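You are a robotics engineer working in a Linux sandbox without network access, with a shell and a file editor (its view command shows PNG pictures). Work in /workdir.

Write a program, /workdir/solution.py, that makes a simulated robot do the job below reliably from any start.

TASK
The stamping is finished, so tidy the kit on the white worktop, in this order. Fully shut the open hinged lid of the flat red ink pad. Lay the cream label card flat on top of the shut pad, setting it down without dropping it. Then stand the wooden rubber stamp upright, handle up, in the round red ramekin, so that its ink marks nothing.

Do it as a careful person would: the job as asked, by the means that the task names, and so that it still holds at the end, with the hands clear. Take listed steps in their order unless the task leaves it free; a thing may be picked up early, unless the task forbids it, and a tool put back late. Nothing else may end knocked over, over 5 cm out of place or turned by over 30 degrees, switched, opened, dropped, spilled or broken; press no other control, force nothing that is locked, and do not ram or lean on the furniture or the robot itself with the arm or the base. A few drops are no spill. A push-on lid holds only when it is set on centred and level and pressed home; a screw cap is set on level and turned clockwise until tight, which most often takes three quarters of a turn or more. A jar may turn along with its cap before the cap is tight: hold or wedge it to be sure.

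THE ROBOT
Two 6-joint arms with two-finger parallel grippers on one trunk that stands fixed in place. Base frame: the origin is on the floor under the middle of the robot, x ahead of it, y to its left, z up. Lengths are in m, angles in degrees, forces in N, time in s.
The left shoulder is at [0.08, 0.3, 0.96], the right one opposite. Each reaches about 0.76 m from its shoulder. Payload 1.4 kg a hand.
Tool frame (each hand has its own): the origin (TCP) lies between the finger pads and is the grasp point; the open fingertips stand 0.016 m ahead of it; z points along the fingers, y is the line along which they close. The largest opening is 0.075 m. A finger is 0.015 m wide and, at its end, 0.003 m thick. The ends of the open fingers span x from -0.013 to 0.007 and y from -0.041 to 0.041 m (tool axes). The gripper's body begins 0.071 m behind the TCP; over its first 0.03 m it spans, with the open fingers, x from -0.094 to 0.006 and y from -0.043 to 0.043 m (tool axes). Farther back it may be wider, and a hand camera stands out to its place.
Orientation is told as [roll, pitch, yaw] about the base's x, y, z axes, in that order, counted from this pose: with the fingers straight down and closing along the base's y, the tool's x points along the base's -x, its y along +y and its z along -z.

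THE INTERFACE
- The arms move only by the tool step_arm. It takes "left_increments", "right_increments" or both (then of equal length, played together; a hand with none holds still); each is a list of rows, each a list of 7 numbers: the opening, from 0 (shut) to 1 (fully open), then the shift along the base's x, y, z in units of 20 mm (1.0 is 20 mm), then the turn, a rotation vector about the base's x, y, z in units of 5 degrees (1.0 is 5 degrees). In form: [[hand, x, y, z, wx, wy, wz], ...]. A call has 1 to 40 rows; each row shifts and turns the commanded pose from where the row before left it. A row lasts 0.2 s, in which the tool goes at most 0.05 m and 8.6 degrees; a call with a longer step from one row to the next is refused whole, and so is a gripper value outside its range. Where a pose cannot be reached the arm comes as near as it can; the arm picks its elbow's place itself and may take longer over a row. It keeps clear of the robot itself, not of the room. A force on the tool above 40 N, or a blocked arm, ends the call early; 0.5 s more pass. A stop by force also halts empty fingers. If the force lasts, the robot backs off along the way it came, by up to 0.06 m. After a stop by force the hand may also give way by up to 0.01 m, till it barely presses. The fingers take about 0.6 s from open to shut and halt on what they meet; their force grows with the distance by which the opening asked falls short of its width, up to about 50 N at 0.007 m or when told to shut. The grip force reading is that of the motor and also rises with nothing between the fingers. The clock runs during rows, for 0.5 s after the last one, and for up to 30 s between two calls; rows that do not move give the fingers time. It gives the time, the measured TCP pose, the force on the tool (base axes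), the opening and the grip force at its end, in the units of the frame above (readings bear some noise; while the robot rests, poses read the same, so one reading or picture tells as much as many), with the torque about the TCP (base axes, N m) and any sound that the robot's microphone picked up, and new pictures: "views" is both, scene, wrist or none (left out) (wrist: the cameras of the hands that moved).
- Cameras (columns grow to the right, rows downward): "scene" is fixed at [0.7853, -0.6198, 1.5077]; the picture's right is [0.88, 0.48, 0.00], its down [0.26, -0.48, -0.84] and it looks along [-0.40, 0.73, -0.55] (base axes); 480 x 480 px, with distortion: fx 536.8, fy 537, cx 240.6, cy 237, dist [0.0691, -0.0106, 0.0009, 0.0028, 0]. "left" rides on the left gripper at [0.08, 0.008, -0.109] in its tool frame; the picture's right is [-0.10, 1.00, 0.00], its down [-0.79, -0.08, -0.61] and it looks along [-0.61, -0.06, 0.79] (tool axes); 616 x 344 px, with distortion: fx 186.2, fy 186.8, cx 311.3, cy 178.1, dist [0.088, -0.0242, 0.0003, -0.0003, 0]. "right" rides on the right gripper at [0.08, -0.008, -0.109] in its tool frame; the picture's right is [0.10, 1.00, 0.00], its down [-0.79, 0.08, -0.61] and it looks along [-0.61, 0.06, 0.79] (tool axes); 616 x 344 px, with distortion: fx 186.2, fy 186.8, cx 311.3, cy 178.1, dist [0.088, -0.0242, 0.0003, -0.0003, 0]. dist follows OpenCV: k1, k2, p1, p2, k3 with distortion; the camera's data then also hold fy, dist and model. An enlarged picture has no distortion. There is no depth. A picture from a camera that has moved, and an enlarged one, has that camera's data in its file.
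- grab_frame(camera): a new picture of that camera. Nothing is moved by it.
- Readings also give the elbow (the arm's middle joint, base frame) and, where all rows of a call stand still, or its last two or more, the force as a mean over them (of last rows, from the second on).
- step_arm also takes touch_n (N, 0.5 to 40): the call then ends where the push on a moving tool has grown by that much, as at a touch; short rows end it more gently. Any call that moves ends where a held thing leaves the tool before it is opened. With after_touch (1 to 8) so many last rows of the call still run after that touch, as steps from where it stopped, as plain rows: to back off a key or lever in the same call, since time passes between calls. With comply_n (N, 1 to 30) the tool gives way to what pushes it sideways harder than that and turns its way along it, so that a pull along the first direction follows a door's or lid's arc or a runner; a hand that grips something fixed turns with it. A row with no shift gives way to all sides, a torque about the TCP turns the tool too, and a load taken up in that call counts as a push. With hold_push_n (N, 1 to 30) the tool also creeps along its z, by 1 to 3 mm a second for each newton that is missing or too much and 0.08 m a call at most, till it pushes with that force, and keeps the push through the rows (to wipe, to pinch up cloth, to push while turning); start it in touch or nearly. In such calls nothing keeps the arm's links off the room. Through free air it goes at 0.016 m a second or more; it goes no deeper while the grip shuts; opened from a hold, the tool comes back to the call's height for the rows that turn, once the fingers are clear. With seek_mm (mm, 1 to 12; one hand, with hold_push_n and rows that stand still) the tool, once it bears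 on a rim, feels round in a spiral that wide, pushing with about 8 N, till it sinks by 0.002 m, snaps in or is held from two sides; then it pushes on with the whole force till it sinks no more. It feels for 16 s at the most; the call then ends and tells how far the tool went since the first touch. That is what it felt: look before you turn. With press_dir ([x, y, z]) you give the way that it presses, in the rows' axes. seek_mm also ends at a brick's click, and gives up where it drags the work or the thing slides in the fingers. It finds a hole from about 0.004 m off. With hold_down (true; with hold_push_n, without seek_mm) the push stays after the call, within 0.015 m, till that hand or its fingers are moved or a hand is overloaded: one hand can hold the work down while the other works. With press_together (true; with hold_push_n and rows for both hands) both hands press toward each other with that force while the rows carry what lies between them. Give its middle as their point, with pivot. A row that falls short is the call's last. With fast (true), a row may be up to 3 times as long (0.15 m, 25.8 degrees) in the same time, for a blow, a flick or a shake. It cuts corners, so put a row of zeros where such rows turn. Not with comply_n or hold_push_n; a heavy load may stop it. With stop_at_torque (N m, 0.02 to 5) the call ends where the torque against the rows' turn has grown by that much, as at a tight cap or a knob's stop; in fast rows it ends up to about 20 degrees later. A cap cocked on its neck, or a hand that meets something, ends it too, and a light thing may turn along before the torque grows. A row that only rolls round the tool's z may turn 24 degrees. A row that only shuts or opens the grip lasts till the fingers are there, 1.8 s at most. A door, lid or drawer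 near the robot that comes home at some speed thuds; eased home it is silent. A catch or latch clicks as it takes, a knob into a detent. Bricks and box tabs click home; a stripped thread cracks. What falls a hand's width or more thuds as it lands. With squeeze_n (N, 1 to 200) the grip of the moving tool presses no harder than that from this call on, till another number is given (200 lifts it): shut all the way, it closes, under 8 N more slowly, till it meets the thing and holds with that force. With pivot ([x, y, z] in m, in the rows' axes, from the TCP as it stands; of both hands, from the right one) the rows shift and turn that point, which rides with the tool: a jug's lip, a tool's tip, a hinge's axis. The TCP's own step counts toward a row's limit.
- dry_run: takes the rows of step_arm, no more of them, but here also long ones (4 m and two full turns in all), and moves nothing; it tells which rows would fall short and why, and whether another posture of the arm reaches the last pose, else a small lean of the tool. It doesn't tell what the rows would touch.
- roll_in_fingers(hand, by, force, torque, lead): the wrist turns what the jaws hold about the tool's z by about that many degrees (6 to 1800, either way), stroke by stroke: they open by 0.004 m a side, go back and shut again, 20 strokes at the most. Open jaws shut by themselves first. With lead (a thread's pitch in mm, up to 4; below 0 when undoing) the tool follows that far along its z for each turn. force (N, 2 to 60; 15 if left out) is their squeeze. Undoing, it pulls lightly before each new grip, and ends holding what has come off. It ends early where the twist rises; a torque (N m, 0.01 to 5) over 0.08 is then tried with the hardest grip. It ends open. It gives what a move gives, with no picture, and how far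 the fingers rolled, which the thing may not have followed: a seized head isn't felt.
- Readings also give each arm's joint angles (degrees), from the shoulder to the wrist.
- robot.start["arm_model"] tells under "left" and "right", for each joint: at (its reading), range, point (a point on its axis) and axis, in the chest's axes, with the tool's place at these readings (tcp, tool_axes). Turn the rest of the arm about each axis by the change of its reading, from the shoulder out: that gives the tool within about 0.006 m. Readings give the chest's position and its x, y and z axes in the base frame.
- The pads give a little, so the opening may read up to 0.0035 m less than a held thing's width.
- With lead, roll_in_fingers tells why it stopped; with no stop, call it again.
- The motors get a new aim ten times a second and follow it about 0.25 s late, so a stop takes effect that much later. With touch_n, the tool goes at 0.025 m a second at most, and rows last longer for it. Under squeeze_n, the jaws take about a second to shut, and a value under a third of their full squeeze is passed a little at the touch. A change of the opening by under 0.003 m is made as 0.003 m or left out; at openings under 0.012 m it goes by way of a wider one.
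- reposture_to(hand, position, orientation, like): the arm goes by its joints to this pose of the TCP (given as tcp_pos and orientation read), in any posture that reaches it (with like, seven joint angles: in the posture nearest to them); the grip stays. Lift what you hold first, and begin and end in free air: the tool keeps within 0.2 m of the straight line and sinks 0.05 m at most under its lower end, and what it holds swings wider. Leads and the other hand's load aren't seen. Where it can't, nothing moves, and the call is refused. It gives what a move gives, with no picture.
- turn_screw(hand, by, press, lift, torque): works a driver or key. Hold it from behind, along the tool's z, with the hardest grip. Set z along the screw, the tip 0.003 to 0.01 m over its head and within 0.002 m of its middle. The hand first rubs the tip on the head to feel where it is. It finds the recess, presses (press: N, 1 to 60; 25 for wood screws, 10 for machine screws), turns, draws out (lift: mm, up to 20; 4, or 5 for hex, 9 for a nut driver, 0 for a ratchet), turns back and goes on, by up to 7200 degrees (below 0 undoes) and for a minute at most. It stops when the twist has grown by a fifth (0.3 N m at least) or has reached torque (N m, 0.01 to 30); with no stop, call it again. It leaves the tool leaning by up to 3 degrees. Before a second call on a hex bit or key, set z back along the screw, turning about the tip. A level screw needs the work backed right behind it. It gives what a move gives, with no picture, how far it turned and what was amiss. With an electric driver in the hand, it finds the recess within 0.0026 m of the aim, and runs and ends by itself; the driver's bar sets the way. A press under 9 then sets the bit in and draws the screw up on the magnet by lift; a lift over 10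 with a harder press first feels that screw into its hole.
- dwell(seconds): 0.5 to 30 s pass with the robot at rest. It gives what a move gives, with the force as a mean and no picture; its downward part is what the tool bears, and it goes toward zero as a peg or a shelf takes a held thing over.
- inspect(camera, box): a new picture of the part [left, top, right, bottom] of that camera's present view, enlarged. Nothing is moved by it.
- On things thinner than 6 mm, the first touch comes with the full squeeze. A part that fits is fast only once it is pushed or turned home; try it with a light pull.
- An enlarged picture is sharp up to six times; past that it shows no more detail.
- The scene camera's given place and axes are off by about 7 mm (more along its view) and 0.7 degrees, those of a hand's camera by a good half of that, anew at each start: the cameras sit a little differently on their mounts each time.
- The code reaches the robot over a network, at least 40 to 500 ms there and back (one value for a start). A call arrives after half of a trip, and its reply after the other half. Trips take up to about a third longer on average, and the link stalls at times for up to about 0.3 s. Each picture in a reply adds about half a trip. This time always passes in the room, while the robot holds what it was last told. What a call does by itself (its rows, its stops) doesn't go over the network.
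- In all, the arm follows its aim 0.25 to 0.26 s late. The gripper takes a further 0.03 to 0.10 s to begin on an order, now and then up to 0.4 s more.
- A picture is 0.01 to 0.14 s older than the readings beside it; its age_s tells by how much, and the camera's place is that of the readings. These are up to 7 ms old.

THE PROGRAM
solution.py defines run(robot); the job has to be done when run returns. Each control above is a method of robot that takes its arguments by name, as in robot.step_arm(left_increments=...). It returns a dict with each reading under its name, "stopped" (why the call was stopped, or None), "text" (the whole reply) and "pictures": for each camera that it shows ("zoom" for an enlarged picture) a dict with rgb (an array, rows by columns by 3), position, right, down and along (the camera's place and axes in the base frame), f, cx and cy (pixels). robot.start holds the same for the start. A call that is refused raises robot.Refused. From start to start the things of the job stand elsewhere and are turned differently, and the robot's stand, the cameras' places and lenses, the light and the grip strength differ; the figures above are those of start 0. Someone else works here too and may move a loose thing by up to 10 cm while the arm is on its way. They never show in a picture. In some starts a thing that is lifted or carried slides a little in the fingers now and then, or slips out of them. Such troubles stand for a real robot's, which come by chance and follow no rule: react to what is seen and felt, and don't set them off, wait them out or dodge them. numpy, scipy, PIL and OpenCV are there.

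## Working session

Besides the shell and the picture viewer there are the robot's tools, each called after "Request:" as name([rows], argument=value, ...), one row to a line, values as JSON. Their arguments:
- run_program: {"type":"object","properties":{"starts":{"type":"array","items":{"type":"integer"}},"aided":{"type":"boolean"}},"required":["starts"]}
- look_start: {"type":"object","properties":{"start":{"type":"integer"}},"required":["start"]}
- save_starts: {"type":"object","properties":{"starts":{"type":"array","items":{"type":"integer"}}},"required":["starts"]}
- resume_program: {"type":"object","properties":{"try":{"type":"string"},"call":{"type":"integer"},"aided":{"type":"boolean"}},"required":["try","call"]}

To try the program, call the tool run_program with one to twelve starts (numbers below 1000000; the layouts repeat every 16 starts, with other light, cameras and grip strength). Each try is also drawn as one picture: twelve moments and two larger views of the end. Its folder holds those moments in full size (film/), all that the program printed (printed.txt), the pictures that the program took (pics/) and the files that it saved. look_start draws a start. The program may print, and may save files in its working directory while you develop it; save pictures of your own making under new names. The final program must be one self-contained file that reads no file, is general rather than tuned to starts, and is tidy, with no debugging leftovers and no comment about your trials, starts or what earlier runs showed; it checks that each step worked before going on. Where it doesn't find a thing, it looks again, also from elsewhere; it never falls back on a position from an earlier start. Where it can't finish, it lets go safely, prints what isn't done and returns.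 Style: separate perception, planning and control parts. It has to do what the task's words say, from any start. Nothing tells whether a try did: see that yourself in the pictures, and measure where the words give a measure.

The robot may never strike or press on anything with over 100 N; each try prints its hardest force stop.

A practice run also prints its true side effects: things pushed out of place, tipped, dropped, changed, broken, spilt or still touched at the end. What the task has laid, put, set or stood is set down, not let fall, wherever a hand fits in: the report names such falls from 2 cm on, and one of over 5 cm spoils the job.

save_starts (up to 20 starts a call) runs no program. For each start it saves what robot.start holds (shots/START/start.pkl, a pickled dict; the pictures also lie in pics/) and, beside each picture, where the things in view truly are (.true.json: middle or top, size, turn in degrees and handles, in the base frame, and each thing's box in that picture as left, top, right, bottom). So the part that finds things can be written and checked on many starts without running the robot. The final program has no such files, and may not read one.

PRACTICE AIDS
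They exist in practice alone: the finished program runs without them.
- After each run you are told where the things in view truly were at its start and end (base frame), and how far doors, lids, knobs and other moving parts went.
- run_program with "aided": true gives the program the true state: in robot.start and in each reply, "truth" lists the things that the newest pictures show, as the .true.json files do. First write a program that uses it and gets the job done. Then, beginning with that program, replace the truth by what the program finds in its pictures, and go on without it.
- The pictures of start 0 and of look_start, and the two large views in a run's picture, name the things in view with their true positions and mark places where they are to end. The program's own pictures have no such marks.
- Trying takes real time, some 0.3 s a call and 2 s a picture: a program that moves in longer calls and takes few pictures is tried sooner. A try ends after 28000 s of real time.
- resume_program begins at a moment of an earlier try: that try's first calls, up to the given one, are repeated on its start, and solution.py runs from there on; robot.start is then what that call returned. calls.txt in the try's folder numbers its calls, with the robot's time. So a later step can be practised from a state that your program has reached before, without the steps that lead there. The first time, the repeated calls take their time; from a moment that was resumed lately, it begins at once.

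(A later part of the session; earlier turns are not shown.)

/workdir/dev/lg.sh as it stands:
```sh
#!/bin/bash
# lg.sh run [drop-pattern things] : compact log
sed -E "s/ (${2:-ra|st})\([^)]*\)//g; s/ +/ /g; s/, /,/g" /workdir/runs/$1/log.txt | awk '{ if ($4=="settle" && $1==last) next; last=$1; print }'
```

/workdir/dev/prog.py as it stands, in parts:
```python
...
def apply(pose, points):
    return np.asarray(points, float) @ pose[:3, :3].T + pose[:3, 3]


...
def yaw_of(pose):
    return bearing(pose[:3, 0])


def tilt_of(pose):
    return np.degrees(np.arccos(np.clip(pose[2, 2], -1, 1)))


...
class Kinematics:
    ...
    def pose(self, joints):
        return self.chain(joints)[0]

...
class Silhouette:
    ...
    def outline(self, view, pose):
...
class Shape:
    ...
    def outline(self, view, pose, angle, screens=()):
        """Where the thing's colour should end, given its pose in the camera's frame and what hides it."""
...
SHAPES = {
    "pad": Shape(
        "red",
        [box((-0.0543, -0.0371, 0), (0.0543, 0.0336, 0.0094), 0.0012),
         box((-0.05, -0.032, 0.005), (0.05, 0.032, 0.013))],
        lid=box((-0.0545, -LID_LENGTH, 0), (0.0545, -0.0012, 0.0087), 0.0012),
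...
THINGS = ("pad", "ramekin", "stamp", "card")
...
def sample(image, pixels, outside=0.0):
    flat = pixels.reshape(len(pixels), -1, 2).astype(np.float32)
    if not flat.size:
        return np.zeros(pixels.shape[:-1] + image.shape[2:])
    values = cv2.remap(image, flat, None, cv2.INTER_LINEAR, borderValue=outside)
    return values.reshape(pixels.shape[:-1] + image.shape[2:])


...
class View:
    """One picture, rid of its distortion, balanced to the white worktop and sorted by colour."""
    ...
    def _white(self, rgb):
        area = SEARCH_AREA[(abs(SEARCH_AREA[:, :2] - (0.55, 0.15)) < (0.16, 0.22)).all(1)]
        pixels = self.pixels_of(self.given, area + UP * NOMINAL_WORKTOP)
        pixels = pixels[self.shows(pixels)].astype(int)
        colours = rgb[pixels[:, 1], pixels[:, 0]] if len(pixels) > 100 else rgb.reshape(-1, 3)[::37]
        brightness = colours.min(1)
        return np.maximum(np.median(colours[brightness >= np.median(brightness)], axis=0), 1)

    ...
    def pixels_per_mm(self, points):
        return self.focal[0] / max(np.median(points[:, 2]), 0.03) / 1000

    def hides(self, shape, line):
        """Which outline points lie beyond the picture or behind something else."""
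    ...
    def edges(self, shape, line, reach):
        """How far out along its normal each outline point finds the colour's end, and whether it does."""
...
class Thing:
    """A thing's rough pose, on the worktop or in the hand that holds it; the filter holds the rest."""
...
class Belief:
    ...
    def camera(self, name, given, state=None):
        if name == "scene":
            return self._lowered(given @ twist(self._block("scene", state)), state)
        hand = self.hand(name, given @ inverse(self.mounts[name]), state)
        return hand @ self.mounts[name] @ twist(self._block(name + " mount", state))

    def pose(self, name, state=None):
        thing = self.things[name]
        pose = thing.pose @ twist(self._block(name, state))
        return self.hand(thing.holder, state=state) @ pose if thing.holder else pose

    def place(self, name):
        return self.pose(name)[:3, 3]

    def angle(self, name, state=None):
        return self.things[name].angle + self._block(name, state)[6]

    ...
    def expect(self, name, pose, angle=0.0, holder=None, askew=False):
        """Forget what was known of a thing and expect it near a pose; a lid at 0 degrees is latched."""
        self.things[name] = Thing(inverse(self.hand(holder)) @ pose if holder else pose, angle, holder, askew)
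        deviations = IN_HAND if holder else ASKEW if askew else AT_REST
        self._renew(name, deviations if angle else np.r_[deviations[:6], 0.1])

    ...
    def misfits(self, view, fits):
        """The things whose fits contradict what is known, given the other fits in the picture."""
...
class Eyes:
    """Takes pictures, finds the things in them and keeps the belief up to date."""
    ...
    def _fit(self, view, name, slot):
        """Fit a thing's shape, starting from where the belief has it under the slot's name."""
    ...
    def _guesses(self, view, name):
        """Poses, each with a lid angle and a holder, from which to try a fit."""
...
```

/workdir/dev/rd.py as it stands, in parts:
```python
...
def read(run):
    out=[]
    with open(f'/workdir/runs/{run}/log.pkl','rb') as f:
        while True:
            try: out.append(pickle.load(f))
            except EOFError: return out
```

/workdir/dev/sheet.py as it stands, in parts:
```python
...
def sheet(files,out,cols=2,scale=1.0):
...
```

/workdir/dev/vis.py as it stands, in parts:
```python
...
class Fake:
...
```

```bash
cd /workdir && ls runs | tail -8 && ls runs/012_start2 | head -40 && dev/lg.sh 012_start2 'xx' | head -30 && dev/lg.sh 012_start10 xx | head -30 && cat dev/sheet.py dev/vis.py dev/r1.py dev/rd.py
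```

```text
011_start10
011_start2
011_start4
011_start9
012_start10
012_start2
012_start4
012_start9
calls.txt
film
film.png
log.pkl
log.txt
pics
printed.txt
solution.py
v007.jpg
v008.jpg
v009.jpg
v011.jpg
v013.jpg
v014.jpg
v015.jpg
 1 2s l glide tip[451,298,267] err[108.3,-1.7,120.3] w74.9 T pa(418,147,0,y108,t0) ra(566,290,0,y-158,t0) st(444,368,0,y-107,t0) ca(457,34,1,y84,t0) lid92.2
 2 4s r glide tip[337,-565,270] err[79.7,-66.7,115.1] w74.9 T pa(418,147,0,y108,t0) ra(566,290,0,y-158,t0) st(444,368,0,y-107,t0) ca(457,34,1,y84,t0) lid92.2
 3 7s l travel tip[320,308,259] err[-1.4,-0.3,0.4] w74.9 T pa(418,147,0,y108,t0) ra(566,290,0,y-158,t0) st(444,368,0,y-107,t0) ca(457,34,1,y84,t0) lid92.2
 5 10s r travel tip[310,-195,259] err[-0.5,-1.2,-0.2] w74.9 T pa(418,147,0,y108,t0) ra(566,290,0,y-158,t0) st(444,368,0,y-107,t0) ca(457,34,1,y84,t0) lid92.2
 v007 sc saw -rs-e want prsce moved E ra(575,275,-0,y5,t0) st(455,351,0,y74,t0) e336
 v008 le saw -rs-- want prsce moved E ra(570,285,0,y5,t0) st(449,364,-0,y74,t0) e330
 v009 ri saw prs-- want prsce moved E pa(588,288,0,y-28,t0) ra(568,287,0,y5,t0) st(447,365,-0,y73,t0) lid-7.6 e328
 10 17s l travel tip[351,269,194] err[2.9,0.4,-2.6] w74.9 T pa(418,147,0,y108,t0) ra(566,290,0,y-158,t0) st(444,368,0,y-107,t0) ca(457,34,1,y84,t0) lid92.2
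 v011 le saw -rs-- want prsce moved E pa(586,288,0,y-28,t0) ra(567,287,0,y5,t0) st(445,366,-0,y73,t0) lid-7.6 e327
 12 22s l travel tip[469,136,177] err[-1.0,0.2,-1.2] w74.9 T pa(418,147,0,y108,t0) ra(566,290,0,y-158,t0) st(444,368,0,y-107,t0) ca(457,34,1,y84,t0) lid92.2
 v013 le saw ---ce want prsce moved E pa(588,287,0,y-28,t0) ra(569,286,0,y5,t0) st(447,365,-0,y73,t0) ca(456,37,0,y84,t0) lid-7.6 e328
== press_lid 13
 v014 sc saw -rsce want moved E pa(588,289,0,y-28,t0) ra(568,288,0,y5,t0) st(447,366,-0,y73,t0) ca(458,33,-0,y84,t0) lid-7.6 e328
 v015 ri saw -rsc- want moved E pa(589,289,0,y-28,t0) ra(569,288,0,y6,t0) st(448,367,-0,y73,t0) ca(459,32,0,y84,t0) lid-7.7 e330
 16 29s l travel tip[323,307,261] err[1.3,-1.1,2.8] w74.9 T pa(418,147,0,y108,t0) ra(566,290,0,y-158,t0) st(444,368,0,y-107,t0) ca(457,34,1,y84,t0) lid92.2
 1 2s l glide tip[281,300,88] err[-0.6,-0.3,-0.5] w74.9 T pa(609,143,0,y-8,t0) ra(474,387,0,y100,t0) st(423,186,0,y69,t0) ca(437,64,1,y-145,t0) lid92.2
 2 4s r glide tip[279,-304,88] err[-0.9,-0.9,-0.1] w74.9 T pa(609,143,0,y-8,t0) ra(474,387,0,y100,t0) st(423,186,0,y69,t0) ca(437,64,1,y-145,t0) lid92.2
 3 6s l travel tip[320,307,263] err[-1.1,-1.1,3.7] w74.9 T pa(609,143,0,y-8,t0) ra(474,387,0,y100,t0) st(423,186,0,y69,t0) ca(437,64,1,y-145,t0) lid92.2
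 5 8s r travel tip[309,-194,262] err[-1.2,-0.3,2.3] w74.9 T pa(609,143,0,y-8,t0) ra(474,387,0,y100,t0) st(423,186,0,y69,t0) ca(437,64,1,y-145,t0) lid92.2
 v007 sc saw p-s-e want prsce moved E pa(607,127,-0,y-8,t0) st(422,171,-0,y68,t0) lid93.9 e376
 v008 le saw prsc- want prsce moved E pa(608,140,0,y-8,t0) ra(586,144,-0,y4,t0) st(424,185,-0,y69,t0) ca(438,63,0,y36,t0) lid92.6 e378
 v009 ri saw p-s-- want prsce moved p E pa(617,151,0,y80,t0) ra(585,140,-0,y4,t0) st(423,181,-0,y69,t0) ca(437,59,0,y36,t0) lid61.1 e377
 10 14s l travel tip[348,267,195] err[-0.5,-1.4,-1.3] w74.9 T pa(609,143,0,y-8,t0) ra(474,387,0,y100,t0) st(423,186,0,y69,t0) ca(437,64,1,y-145,t0) lid92.2
 v011 le saw prsc- want prsce moved p E pa(600,126,0,y-7,t0) ra(588,142,-0,y-22,t0) st(423,182,-0,y69,t0) ca(436,60,0,y35,t0) lid101.7 e377
 12 19s l travel tip[471,136,177] err[1.5,0.0,-1.7] w74.9 T pa(609,143,0,y-8,t0) ra(474,387,0,y100,t0) st(423,186,0,y69,t0) ca(437,64,1,y-145,t0) lid92.2
 v013 le saw --sce want prsce moved p E pa(599,127,0,y-7,t0) ra(587,143,-0,y-22,t0) st(421,183,-0,y69,t0) ca(435,61,-0,y35,t0) lid101.7 e375
== tip_lid 13
 v014 sc saw p-sce want moved p E pa(606,138,0,y-8,t0) ra(587,143,-0,y-22,t0) st(421,183,-0,y69,t0) ca(435,61,0,y35,t0) lid94.0 e375
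 v015 ri saw p-sc- want moved p E pa(607,141,0,y-8,t0) ra(588,145,-0,y-22,t0) st(422,184,-0,y69,t0) ca(436,63,-0,y35,t0) lid92.7 e377
 16 25s l travel tip[320,308,259] err[-0.6,-0.5,-0.5] w74.9 T pa(609,143,0,y-8,t0) ra(474,387,0,y100,t0) st(423,186,0,y69,t0) ca(437,64,1,y-145,t0) lid92.2
import sys,cv2,numpy as np
def sheet(files,out,cols=2,scale=1.0):
    ims=[cv2.imread(f) if isinstance(f,str) else f for f in files]
    if scale!=1: ims=[cv2.resize(i,None,fx=scale,fy=scale,interpolation=cv2.INTER_CUBIC if scale>1 else cv2.INTER_AREA) for i in ims]
    h=max(i.shape[0] for i in ims); w=max(i.shape[1] for i in ims)
    rows=(len(ims)+cols-1)//cols
    S=np.zeros((rows*h,cols*w,3),np.uint8)
    for k,i in enumerate(ims):
        S[k//cols*h:k//cols*h+i.shape[0],k%cols*w:k%cols*w+i.shape[1]]=i
        if isinstance(files[k],str): cv2.putText(S,files[k].split('/')[-1][:-4],(k%cols*w+4,k//cols*h+14),0,0.5,(0,255,0),1)
    cv2.imwrite(out,S)
if __name__=='__main__':
    sheet(sys.argv[4:],sys.argv[1],int(sys.argv[2]),float(sys.argv[3]))
import sys,pickle,time,json; sys.path.insert(0,'/workdir/dev')
import numpy as np, cv2
from prog import *
import prog
from sheet import sheet
from layouts import layout
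NAMES={'pad':'ink pad','ramekin':'ramekin','stamp':'rubber stamp','card':'label card'}
def draw(eyes,view,scale=1,names=None,seen=()):
    b=eyes.belief; im=view.rgb[...,::-1].copy(); im=cv2.resize(im,None,fx=scale,fy=scale,interpolation=cv2.INTER_CUBIC)
    cam=b.camera(view.camera,view.given)
    for n in names or (*THINGS,'edge'):
        if n in b.things:
            l=SHAPES[n].outline(view,inverse(cam)@b.pose(n),b.angle(n))
            for u in (l.pixels[view.shows(l.pixels)]+.5)*scale-.5: cv2.circle(im,(int(u[0]*16),int(u[1]*16)),10,(0,200,0) if n in seen else (255,0,0),-1,cv2.LINE_AA,4)
    return im
_u=View._undistorted
def _und(self,p):
    r=_u(self,p); self.rgb=r[0].clip(0,255).astype(np.uint8); return r
View._undistorted=_und
def errors(b,T):
    o=''
    for n in THINGS:
        if n in b.things and NAMES[n] in T:
            t=T[NAMES[n]]; p=b.pose(n); e=(p[:2,3]-t['centre'][:2])*1000
            o+=f" {n[:3]}({e[0]:5.1f},{e[1]:5.1f}"+(f",{wrapped(yaw_of(p)-t['yaw'],SHAPES[n].period):4.1f}" if n!='ramekin' else '')+(f" a{b.angle(n):.1f}" if n=='pad' else '')+')'
    if 'edge' in b.things: o+=f" edge {b.place('edge')[0]*1000:.1f} {yaw_of(b.pose('edge')):.1f}"
    return o
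class Fake:
    def __init__(s,start): s.start=start
from vis import *
for s in map(int,sys.argv[1:]):
    L=pickle.load(open(f'/workdir/runs/006_start{s}/log.pkl','rb')); T=layout(s)
    eyes=Eyes(Fake(L[0][1])); b=eyes.belief; ims=[]
    for i,(tag,rep) in enumerate(L[1:],1):
        cam='scene' if tag.startswith('zoom') else tag; pic=rep['pictures']['zoom' if tag.startswith('zoom') else tag]
        if cam!='scene': b.moved_to(cam,read_pose(rep,cam))
        t=time.time(); v=View(cam,pic); eyes.moved=set(); seen=eyes.study(v,(*THINGS,'edge') if not tag.startswith('zoom') else ())
        print(i,cam[:2],''.join(n[0] if n in seen else '-' for n in (*THINGS,'edge')),eyes.moved or '',errors(b,T),f'{time.time()-t:.1f}s')
        cv2.imwrite(f'/workdir/pics/r{s}_{i:02d}.png',draw(eyes,v,seen=seen))
    for k in b.slots:
        if k.split()[0] in('left','right','scene','worktop'): print(k,b.state[b.slots[k]].round(1),np.sqrt(np.diag(b.covariance))[b.slots[k]].round(1))
    print(eyes.fingers_seen)
import pickle
def read(run):
    out=[]
    with open(f'/workdir/runs/{run}/log.pkl','rb') as f:
        while True:
            try: out.append(pickle.load(f))
            except EOFError: return out
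```

```bash
cd /workdir && python3 dev/sheet.py pics/a.png 3 1 runs/012_start2/v007.jpg runs/012_start2/v008.jpg runs/012_start2/v009.jpg runs/012_start2/v011.jpg runs/012_start2/v013.jpg runs/012_start2/v014.jpg && cd dev && python3 -c "
from rd import read
L=read('012_start2')
for e in L[:3]:
    print(e[0], {k:(v if k not in('pictures','arm_model','text','truth') else '..') for k,v in e[2].items()})
    if e[0]=='step_arm': print(e[1])
"
```

```text
start {'stopped': None, 'text': '..', 'time_s': 0.0, 'left_tcp_pos': [0.3057, 0.3005, 1.0331], 'left_orientation': [0.4, -0.2, -0.4], 'left_contact_force': [-0.1, -0.4, 0.3], 'left_moment': [-0.01, -0.03, 0.01], 'left_grip_width': 0.0749, 'left_gripper_force': 0.1, 'left_joint angles': [0.2, 4.8, 0.0, 87.4, 87.6, 90.4, -0.2], 'left_elbow': [0.1019, 0.3, 1.223], 'right_tcp_pos': [0.2379, -0.4609, 1.0338], 'right_orientation': [0.2, -0.4, -0.1], 'right_contact_force': [1.2, 0.0, -0.6], 'right_moment': [-0.01, -0.04, -0.01], 'right_grip_width': 0.0749, 'right_gripper_force': 0.0, 'right_joint angles': [-36.2, 1.4, 0.0, 90.8, 87.6, 89.6, -36.1], 'right_elbow': [0.081, -0.316, 1.2238], 'chest position': [-0.0, -0.0, 0.9601], 'chest axes': [[1.0, 0.0, 0.0], [0.0, 1.0, 0.0], [0.0, 0.0, 1.0]], 'truth': '..', 'pictures': '..', 'arm_model': '..'}
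step_arm {'stopped': None, 'text': '..', 'time_s': 2.2, 'left_tcp_pos': [0.4405, 0.2984, 1.189], 'left_orientation': [0.3, -39.0, -0.4], 'left_contact_force': [-4.1, -0.5, -5.6], 'left_moment': [-0.04, -0.02, 0.01], 'left_grip_width': 0.0749, 'left_gripper_force': 0.1, 'left_joint angles': [0.4, 17.5, 0.0, 36.9, 86.6, 90.3, -0.1], 'left_elbow': [0.1591, 0.2989, 1.2121], 'right_tcp_pos': [0.238, -0.4609, 1.0338], 'right_orientation': [0.2, -0.4, -0.1], 'right_contact_force': [0.1, 0.0, 0.6], 'right_moment': [-0.01, -0.01, 0.01], 'right_grip_width': 0.0749, 'right_gripper_force': 0.0, 'right_joint angles': [-36.2, 1.4, 0.0, 90.8, 87.6, 89.6, -36.1], 'right_elbow': [0.081, -0.316, 1.2238], "left joints allow a turn about the tool's z of": [120.0, -120.0], 'chest position': [-0.0, -0.0, 0.9601], 'chest axes': [[1.0, 0.0, 0.0], [0.0, 1.0, 0.0], [0.0, 0.0, 1.0]], 'truth': '..', 'pictures': '..'}
{'left_increments': [[1.0, 1.286720014327375, -0.00733665532853256, 1.1086589956868842, -0.004850769312607169, -1.3300380279534936, 4.85530796294065e-11], [1.0, 1.125328581624363, -0.007299738630411889, 1.2908600042928264, -0.00519850490192366, -1.28975053846461, -2.873938721675941e-05], [1.0, 1.226380245641584, -0.008258020684459577, 1.4620402819955247, -0.006126329344852497, -1.3936757642845727, -8.948609910512821e-05], [1.0, 0.6976049992340944, -0.0047979446877968734, 0.8499801002772533, -0.0037643706927639456, -0.7953487590764814, -9.851603419494819e-05], [1.0, 0.6976049992340944, -0.0047979446877968734, 0.8499801002772533, -0.0037643706927639456, -0.7953487590764814, -9.851603419494819e-05], [1.0, 0.9056426214982995, -0.006087955243470888, 1.0845566398620055, -0.005240353685508335, -1.0535361838356363, -0.0001938706819317738], [1.0, 0.9056426214982995, -0.006087955243470888, 1.0845566398620055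, -0.005240353685508335, -1.0535361838356363, -0.0001938706819317738], [1.0, 0.0, 0.0, 0.0, 0.0, 0.0, 0.0]]}
step_arm {'stopped': None, 'text': '..', 'time_s': 4.3, 'left_tcp_pos': [0.4405, 0.2984, 1.189], 'left_orientation': [0.3, -39.0, -0.4], 'left_contact_force': [-3.1, -0.2, -4.7], 'left_moment': [0.02, -0.01, -0.01], 'left_grip_width': 0.0749, 'left_gripper_force': 0.1, 'left_joint angles': [0.4, 17.5, 0.0, 36.9, 86.6, 90.3, -0.1], 'left_elbow': [0.1591, 0.2989, 1.2121], 'right_tcp_pos': [0.3298, -0.5589, 1.1922], 'right_orientation': [-26.0, -28.1, 6.7], 'right_contact_force': [-2.2, 2.4, -5.3], 'right_moment': [-0.03, -0.03, -0.02], 'right_grip_width': 0.0749, 'right_gripper_force': 0.0, 'right_joint angles': [-39.6, 14.0, 0.0, 41.8, 86.5, 89.8, -39.6], 'right_elbow': [0.1252, -0.354, 1.2161], "right joints allow a turn about the tool's z of": [10.0, -80.0], 'chest position': [-0.0, -0.0, 0.9601], 'chest axes': [[1.0, 0.0, 0.0], [0.0, 1.0, 0.0], [0.0, 0.0, 1.0]], 'truth': '..', 'pictures': '..'}
{'right_increments': [[1.0, 0.9462049031262493, -0.9636187791465911, 1.1667485600196037, -0.7999577134057361, -1.0597582801585683, 0.02001811410715775], [1.0, 0.8140668813705676, -0.8408144026545189, 1.3412014720462162, -0.7927115711069743, -1.0039335049473563, -0.0015371072177448699], [1.0, 0.8590190662605107, -0.9170394557223432, 1.5133489613731732, -0.8737195346114408, -1.0585246366405838, -0.004946153607200468], [1.0, 0.4718163607290174, -0.5155384136090652, 0.873053491304765, -0.5046626942956196, -0.5870305242822219, -0.0054586510520278795], [1.0, 0.4718163607290174, -0.5155384136090652, 0.873053491304765, -0.5046626942956196, -0.5870305242822219, -0.0054586510520278795], [1.0, 0.5803212311678241, -0.6319091963418344, 1.0842957853713753, -0.6541386252890931, -0.7379951470238528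, -0.01057603499320485], [1.0, 0.5803212311678241, -0.6319091963418344, 1.0842957853713753, -0.6541386252890931, -0.7379951470238528, -0.01057603499320485], [1.0, 0.0, 0.0, 0.0, 0.0, 0.0, 0.0]]}
```

View /workdir/pics/a.png

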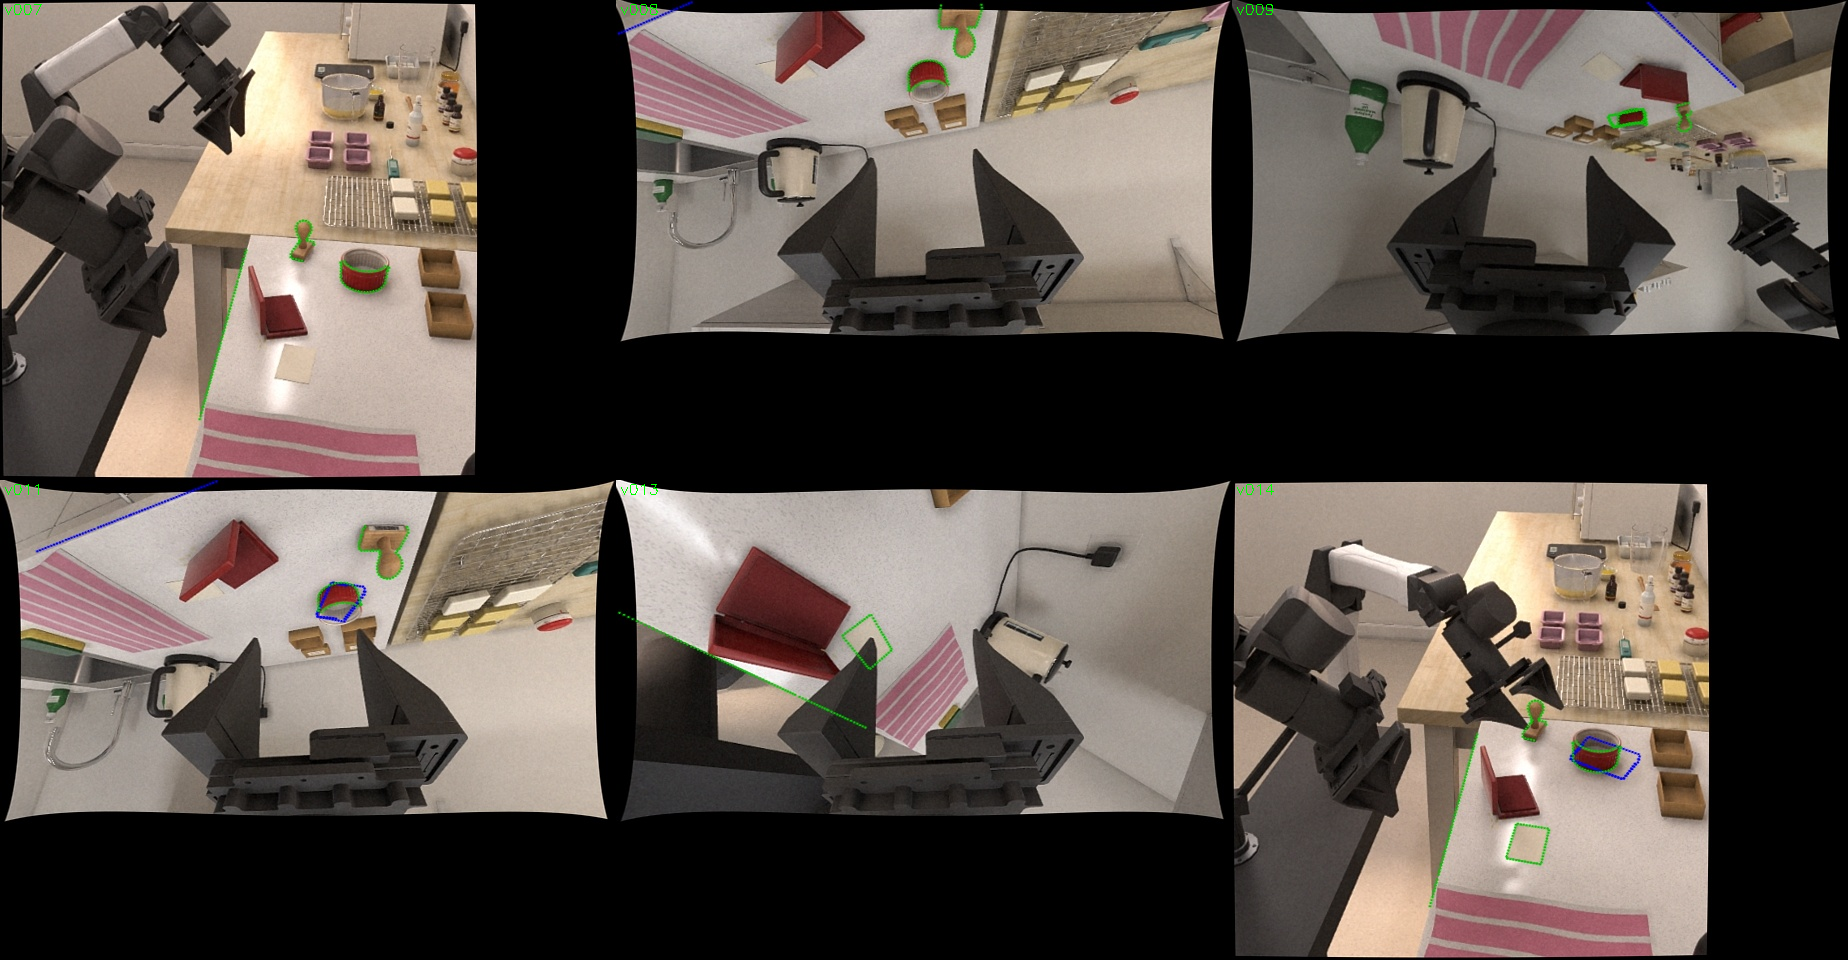

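```bash
cd /workdir && cat > dev/rp.py <<'E'
# replay helper: views(run) yields (call number, View, sought, eyes restored to the logged belief before that view)
from vis import *
from rd import read
def views(run):
    L=read(run); n=0; pic=None
    for k,kw,rep in L:
        if k=='start': start=rep; continue
        if k!='before':
            n+=1
            if k=='grab_frame': pic=rep['pictures'][kw['camera']]
            if k=='inspect': pic=rep['pictures']['zoom']
            continue
        def make(kw=kw,rep=rep,pic=pic):
            eyes=Eyes(Fake(start)); b=eyes.belief
            b.state,b.covariance,b.slots,b.readings=rep['state'].copy(),rep['cov'].copy(),dict(rep['slots']),dict(rep['readings'])
            b.things={m:Thing(**t) for m,t in rep['things'].items()}
            return eyes,View(kw['camera'],pic),kw['sought']
        yield n,make
def at(run,n):
    return next(m for k,m in views(run) if k==n)()
def est(b):
    o=''
    for n in THINGS:
        if n in b.things:
            p=b.pose(n); o+=f" {n[:2]}({p[0,3]*1000:.0f},{p[1,3]*1000:.0f},{p[2,3]*1000:.0f},y{yaw_of(p):.0f},t{tilt_of(p):.0f})"
    if 'pad' in b.things: o+=f" lid{b.angle('pad'):.1f}"
    if 'edge' in b.things: o+=f" e{b.place('edge')[0]*1000:.0f}"
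    return o
def tries(eyes,view,name):
    for g in eyes._guesses(view,name):
        eyes.belief.expect('guess',*g); f=eyes._fit(view,name,'guess')
        cam=eyes.belief.camera(view.camera,view.given)
        s=f"  guess {(g[0][:3,3]*1000).round()} y{yaw_of(g[0]):.0f} a{g[1]}"
        if f: p=cam@f.pose; s+=f" -> {(p[:3,3]*1000).round()} y{yaw_of(p):.0f} t{tilt_of(p):.0f} a{f.angle:.0f} agr {f.agreement:.2f} cov {f.coverage:.2f} misfit {eyes.belief.misfits(view,{'guess':f})}"
        print(s)
E
cd dev && python3 -c "
from rp import *
for n in (7,8,9,11,13):
    e,v,s=at('012_start2',n); print(n,v.camera,est(e.belief))
    e.belief.things.pop('pad',None)
    tries(e,v,'pad')
for n in (7,8,):
    e,v,s=at('012_start10',n); print(n,v.camera,est(e.belief))
    tries(e,v,'ramekin')
"
```

```text
7 scene 
  guess [428. 128.   0.] y108 a92 -> [428. 143. -10.] y108 t0 a92 agr 0.78 cov 0.77 misfit []
  guess [568. 284.   0.] y96 a2 -> [568. 264.  18.] y94 t0 a9 agr 0.45 cov 0.41 misfit []
  guess [412. 192.   0.] y108 a2 -> [407. 203.  -2.] y108 t1 a-10 agr 0.38 cov 0.38 misfit []
  guess [560. 232.   0.] y-108 a92 -> [563. 224.   6.] y-102 t0 a93 agr 0.32 cov 0.30 misfit []
8 left  ra(575,275,-0,y5,t0) st(455,351,0,y74,t0) e336
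  guess [432. 128.   0.] y108 a92 -> [427. 131.   7.] y108 t5 a96 agr 0.76 cov 0.66 misfit []
  guess [584. 264.   0.] y156 a2
  guess [420. 160.   0.] y108 a92 -> [440. 134. -10.] y108 t6 a102 agr 0.45 cov 0.39 misfit []
  guess [556. 276.   0.] y156 a2
9 right  ra(570,285,0,y5,t0) st(449,364,-0,y74,t0) e330
  guess [400. 144.   0.] y108 a92 -> [403. 152.  -7.] y113 t2 a91 agr 0.99 cov 0.99 misfit []
  guess [520. 300.   0.] y144 a2
  guess [396. 144.   0.] y108 a92 -> [403. 152.  -7.] y113 t2 a91 agr 0.99 cov 0.99 misfit []
  guess [560. 292.   0.] y0 a2 -> [545. 284.   3.] y-21 t4 a-8 agr 1.00 cov 1.00 misfit []
11 left  pa(588,288,0,y-28,t0) ra(568,287,0,y5,t0) st(447,365,-0,y73,t0) lid-7.6 e328
  guess [416. 144.   0.] y108 a92 -> [419. 143.  -0.] y108 t0 a92 agr 0.76 cov 0.75 misfit []
  guess [580. 296.   0.] y12 a2
  guess [412. 160.   0.] y108 a92 -> [419. 143.  -0.] y108 t0 a92 agr 0.77 cov 0.75 misfit []
  guess [544. 288.   0.] y12 a2
13 left  pa(586,288,0,y-28,t0) ra(567,287,0,y5,t0) st(445,366,-0,y73,t0) lid-7.6 e327
  guess [420. 152.   0.] y108 a2 -> [423. 146.  -5.] y108 t3 a-3 agr 0.80 cov 0.80 misfit []
  guess [400. 160.   0.] y24 a2 -> [400. 161.   4.] y18 t2 a2 agr 0.72 cov 0.69 misfit []
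  guess [396. 172.   0.] y24 a2 -> [400. 161.   4.] y18 t2 a2 agr 0.72 cov 0.69 misfit []
  guess [396. 136.   0.] y-60 a2 -> [383. 133.  -3.] y-71 t3 a-8 agr 0.44 cov 0.41 misfit []
7 scene 
  guess [588. 128.   0.] y0 a0 -> [588. 130.  -1.] y10 t1 a0 agr 0.20 cov 0.20 misfit []
8 left  pa(607,127,-0,y-8,t0) st(422,171,-0,y68,t0) lid93.9 e376
  guess [476. 396.   0.] y0 a0 -> [476. 397.   3.] y-1 t1 a0 agr 0.94 cov 0.71 misfit []
  guess [480. 396.   0.] y0 a0 -> [476. 397.   4.] y5 t2 a0 agr 0.96 cov 0.71 misfit []
  guess [480. 400.   0.] y0 a0 -> [476. 397.   3.] y-2 t2 a0 agr 0.96 cov 0.71 misfit []
  guess [596. 152.   0.] y0 a0 -> [602. 153.  -9.] y-8 t2 a0 agr 0.85 cov 0.85 misfit []
```

```bash
cd /workdir && cat >> dev/rp.py <<'E'
def picture(eyes,view,name,slot='guess',zoom=5,f=None):
    "fit + per point status crop; green agree, yellow hidden, blue not found, magenta found elsewhere"
    f=f or eyes._fit(view,name,slot); sh=SHAPES[name]
    l=sh.outline(view,f.pose,f.angle); sc=view.pixels_per_mm(apply(f.pose,l.points))
    shift,found=view.edges(sh,l,int(max(3,2*sc))); hid=view.hides(sh,l); ok=found&(abs(shift)<2.5*np.hypot(.4,.35*sc)+.3)
    lo=np.clip(l.pixels.min(0)-15,0,None).astype(int); hi=np.minimum(l.pixels.max(0)+15,view.size).astype(int)
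    zoom=min(zoom,500/(hi-lo).max())
    ims=[]
    for im in (view.rgb[...,::-1],cv2.cvtColor((view.colours[sh.colour]*255).clip(0,255).astype(np.uint8),cv2.COLOR_GRAY2BGR)):
        im=cv2.resize(im[lo[1]:hi[1],lo[0]:hi[0]],None,fx=zoom,fy=zoom,interpolation=cv2.INTER_CUBIC)
        for u,o,h,fo in zip((l.pixels-lo+.5)*zoom-.5,ok,hid,found):
            cv2.circle(im,(int(u[0]),int(u[1])),2,(0,200,0) if o else (0,255,255) if h else (255,0,255) if fo else (255,0,0),-1)
        ims.append(im)
    return ims
E
cd dev && python3 -c "
from rp import *
ims=[]
for n in (7,8,11):
    e,v,s=at('012_start2',n)
    e.belief.things.pop('pad',None)
    e.belief.expect('guess',*e._guesses(v,'pad')[0]); ims+=picture(e,v,'pad')
sheet(ims[::2]+ims[1::2],'../pics/a.png',3)
"
```

```text
(no output)
```

View /workdir/pics/a.png

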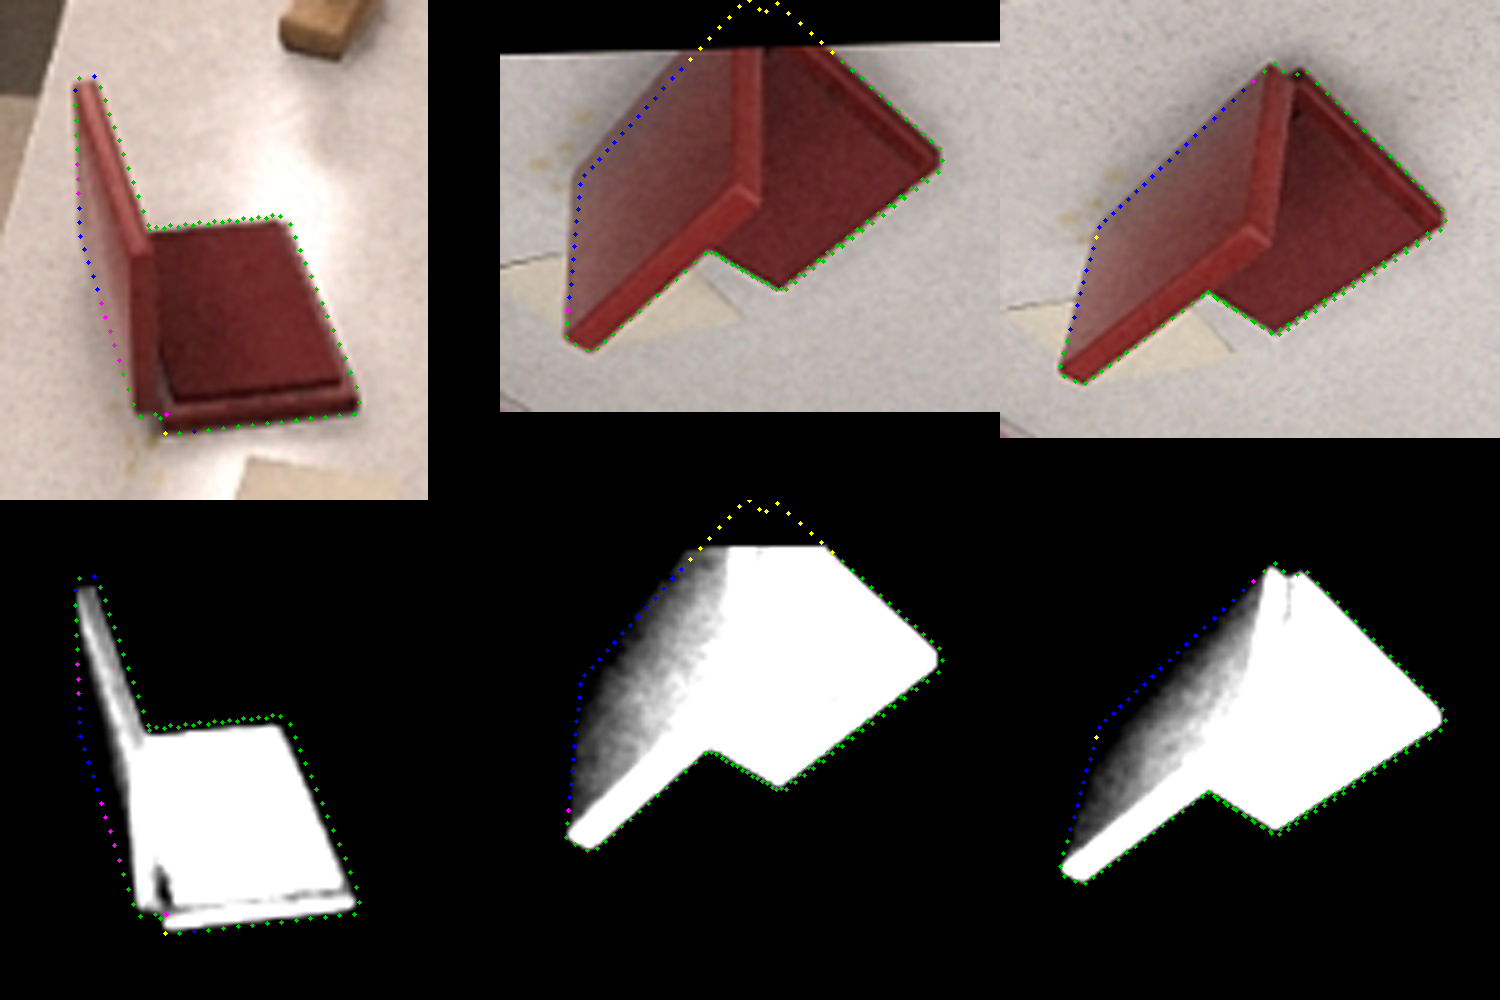

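```bash
cd /workdir/dev && python3 -c "
from rp import *
np.set_printoptions(precision=2,suppress=True,linewidth=200)
for n in (7,8,11):
    e,v,s=at('012_start2',n)
    e.belief.things.pop('pad',None)
    e.belief.expect('guess',*e._guesses(v,'pad')[0]); f=e._fit(v,'pad','guess'); sh=SHAPES['pad']
    l=sh.outline(v,f.pose,f.angle); shift,found=v.edges(sh,l,3)
    im=cv2.GaussianBlur(v.rgb.astype(np.float32),(0,0),.6)/v._white(v.rgb.astype(np.float32))
    for sgn in(-2.5,2.5):
        c=sample(im,(l.pixels+sgn*l.normals)[~found&~v.hides(sh,l)])[::2]; r,g,b=c.T
        print(n,sgn,'red',np.log((r+.04)/(g+.04)),'yel',np.log((g+.04)/(b+.04)),'light',c.min(1))
"; cd ..; dev/lg.sh 012_start9 'ra' | sed -n '/pinch_card/,$p' | cut -c1-190
```

```text
7 -2.5 red [0.8  0.18 0.17 0.19 0.36] yel [0.08 0.01 0.01 0.02 0.02] light [0.11 0.62 0.64 0.62 0.57]
7 2.5 red [0.02 0.01 0.   0.   0.01] yel [ 0.01 -0.01  0.    0.    0.01] light [0.83 0.87 0.96 0.99 1.  ]
8 -2.5 red [0.33 0.35 0.33 0.29 0.26 0.25 0.27 0.27 0.29 0.33 0.35 0.37] yel [-0.   -0.01  0.02  0.02  0.02  0.01  0.02 -0.01  0.01  0.01  0.03  0.01] light [0.49 0.48 0.47 0.49 0.49 0.49 0.44 0.43 0.42 0.39 0.37 0.36]
8 2.5 red [0.04 0.05 0.04 0.04 0.07 0.12 0.11 0.13 0.15 0.19 0.2  0.22] yel [ 0.05  0.05  0.01 -0.    0.03  0.    0.01  0.01  0.   -0.01  0.01  0.01] light [0.95 0.94 0.93 0.9  0.79 0.62 0.6  0.52 0.54 0.5  0.44 0.44]
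11 -2.5 red [0.32 0.3  0.29 0.26 0.21 0.24 0.24 0.25 0.26 0.27 0.28 0.29 0.33] yel [ 0.02  0.03  0.    0.    0.01  0.01  0.    0.    0.02  0.01  0.01 -0.   -0.  ] light [0.49 0.51 0.53 0.54 0.53 0.48 0.49 0.45 0.43 0.41 0.41 0.4  0.38]
11 2.5 red [ 0.03  0.02 -0.    0.01  0.    0.02  0.02  0.04  0.03  0.02  0.02  0.02  0.02] yel [ 0.06  0.04  0.   -0.    0.01  0.02  0.01 -0.01 -0.02 -0.01 -0.   -0.01  0.01] light [0.95 0.95 1.   0.98 0.86 0.75 0.73 0.7  0.71 0.72 0.72 0.7  0.7 ]
== pinch_card 54
 v055 sc saw prs-e want moved E pa(528,122,0,y173,t0) st(416,189,-0,y-2,t0) ca(391,-29,-0,y33,t0) lid-0.0 e378
 v056 le saw prsc- want moved E pa(527,120,0,y173,t0) st(415,189,-0,y-2,t0) ca(392,-29,-0,y33,t0) lid0.0 e378
 57 90s r travel tip[349,-50,94] err[-2.2,2.4,1.7] w62.1 T pa(528,121,0,y174,t0) st(414,187,0,y179,t0) ca(392,-31,1,y34,t0) lid0.0
 v058 ri saw prsc- want c moved E pa(526,119,1,y173,t0) st(415,188,-0,y-2,t0) ca(391,-31,-0,y33,t0) lid0.0 e377
 59 93s r glide tip[355,-52,22] err[0.2,-0.7,-1.5] w62.1 T pa(528,120,0,y174,t0) st(414,187,0,y179,t0) ca(392,-31,1,y34,t0) lid0.0
 60 94s r glide tip[372,-42,22] err[2.2,1.2,-1.1] w62.1 T pa(528,120,0,y174,t0) st(414,187,0,y179,t0) ca(392,-31,1,y34,t0) lid0.0
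 61 96s r settle tip[371,-43,23] err[1.1,0.3,-0.7] w62.1 T pa(528,120,0,y174,t0) st(414,187,0,y179,t0) ca(392,-31,1,y34,t0) lid0.0
 62 97s r glide tip[377,-39,19] err[0.4,0.1,-3.7] w62.1 T pa(528,120,0,y174,t0) st(414,187,0,y179,t0) ca(392,-31,1,y34,t0) lid0.0
 66 102s r settle tip[377,-38,24] err[0.6,0.5,0.2] w62.1 T pa(528,120,0,y174,t0) st(414,187,0,y179,t0) ca(394,-30,2,y33,t1) lid0.0
 67 106s r grip tip[378,-40,23] err[1.3,-0.5,-0.0] w0.6 T pa(527,119,0,y174,t0) st(414,187,0,y179,t0) ca(403,-27,16,y32,t20) lid0.0
== put_card 67
 68 108s r glide tip[402,-24,68] err[-0.4,-0.6,0.3] w0.6 T pa(527,119,0,y174,t0) st(414,187,0,y179,t0) ca(426,-12,58,y33,t20) lid0.0
 69 112s r glide tip[515,114,84] err[1.2,-1.7,0.6] w0.6 T pa(527,119,0,y174,t0) st(414,187,0,y179,t0) ca(537,121,68,y22,t35) lid0.0
 v070 ri saw p--c- want p moved E pa(526,119,0,y173,t0) st(415,187,-0,y-3,t0) ca(535,119,71,y23,t35) lid0.0 e377
 v071 sc saw p--c- want c moved E pa(527,118,0,y173,t0) st(415,187,-0,y-3,t0) ca(536,117,70,y22,t36) lid0.0 e377
 v072 le saw p--c- want c moved p E pa(534,111,0,y173,t0) st(414,187,-0,y-3,t0) ca(536,118,69,y22,t36) lid-0.1 e376
 73 115s r glide tip[520,109,63] err[0.5,-1.2,-2.1] w0.6 T pa(527,118,0,y174,t0) st(414,187,0,y179,t0) ca(541,118,48,y23,t36) lid0.0
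 78 120s r settle tip[520,110,68] err[0.7,-0.2,2.1] w0.6 T pa(527,118,0,y174,t0) st(414,187,0,y179,t0) ca(542,119,52,y23,t35) lid0.0
 79 122s r glide tip[520,110,62] err[0.8,-0.5,2.4] w0.6 T pa(527,118,0,y174,t0) st(414,187,0,y179,t0) ca(542,119,46,y23,t35) lid0.0
 80 125s r grip tip[528,120,74] err[6.2,6.5,26.5] w59.4 T pa(527,118,0,y174,t0) st(411,195,0,y-179,t0) ca(540,123,38,y13,t27) lid0.0
 81 131s r brush tip[464,90,86] err[2.3,0.7,3.0] w59.7 T pa(512,112,0,y173,t0) st(411,195,0,y-179,t0) ca(520,104,18,y16,t0) lid0.0
 v082 ri saw -r-c- want cp moved E pa(534,111,0,y173,t0) st(414,187,-0,y-3,t0) ca(518,101,18,y15,t0) lid-0.1 e377
 v083 sc saw pr-c- want cp moved p E pa(511,110,0,y172,t0) st(414,187,-0,y-2,t0) ca(519,101,18,y15,t0) lid-0.0 e377
 v085 ri saw pr-ce want cp moved E pa(512,110,0,y172,t0) st(414,187,-0,y-2,t0) ca(519,101,18,y15,t0) lid-0.0 e377
== grasp_stamp 85
 v086 sc saw pr-ce want moved E pa(512,111,0,y172,t0) st(414,187,-0,y-2,t0) ca(519,101,18,y15,t0) lid-0.0 e377
 v087 le saw prsc- want moved s E pa(514,107,0,y169,t0) st(412,195,-0,y-1,t0) ca(519,101,18,y14,t0) lid-0.1 e376
 88 140s r travel tip[309,-195,269] err[-1.4,0.0,10.3] w74.7 T pa(512,112,0,y173,t0) st(411,195,0,y-179,t0) ca(520,100,18,y14,t0) lid0.0
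```

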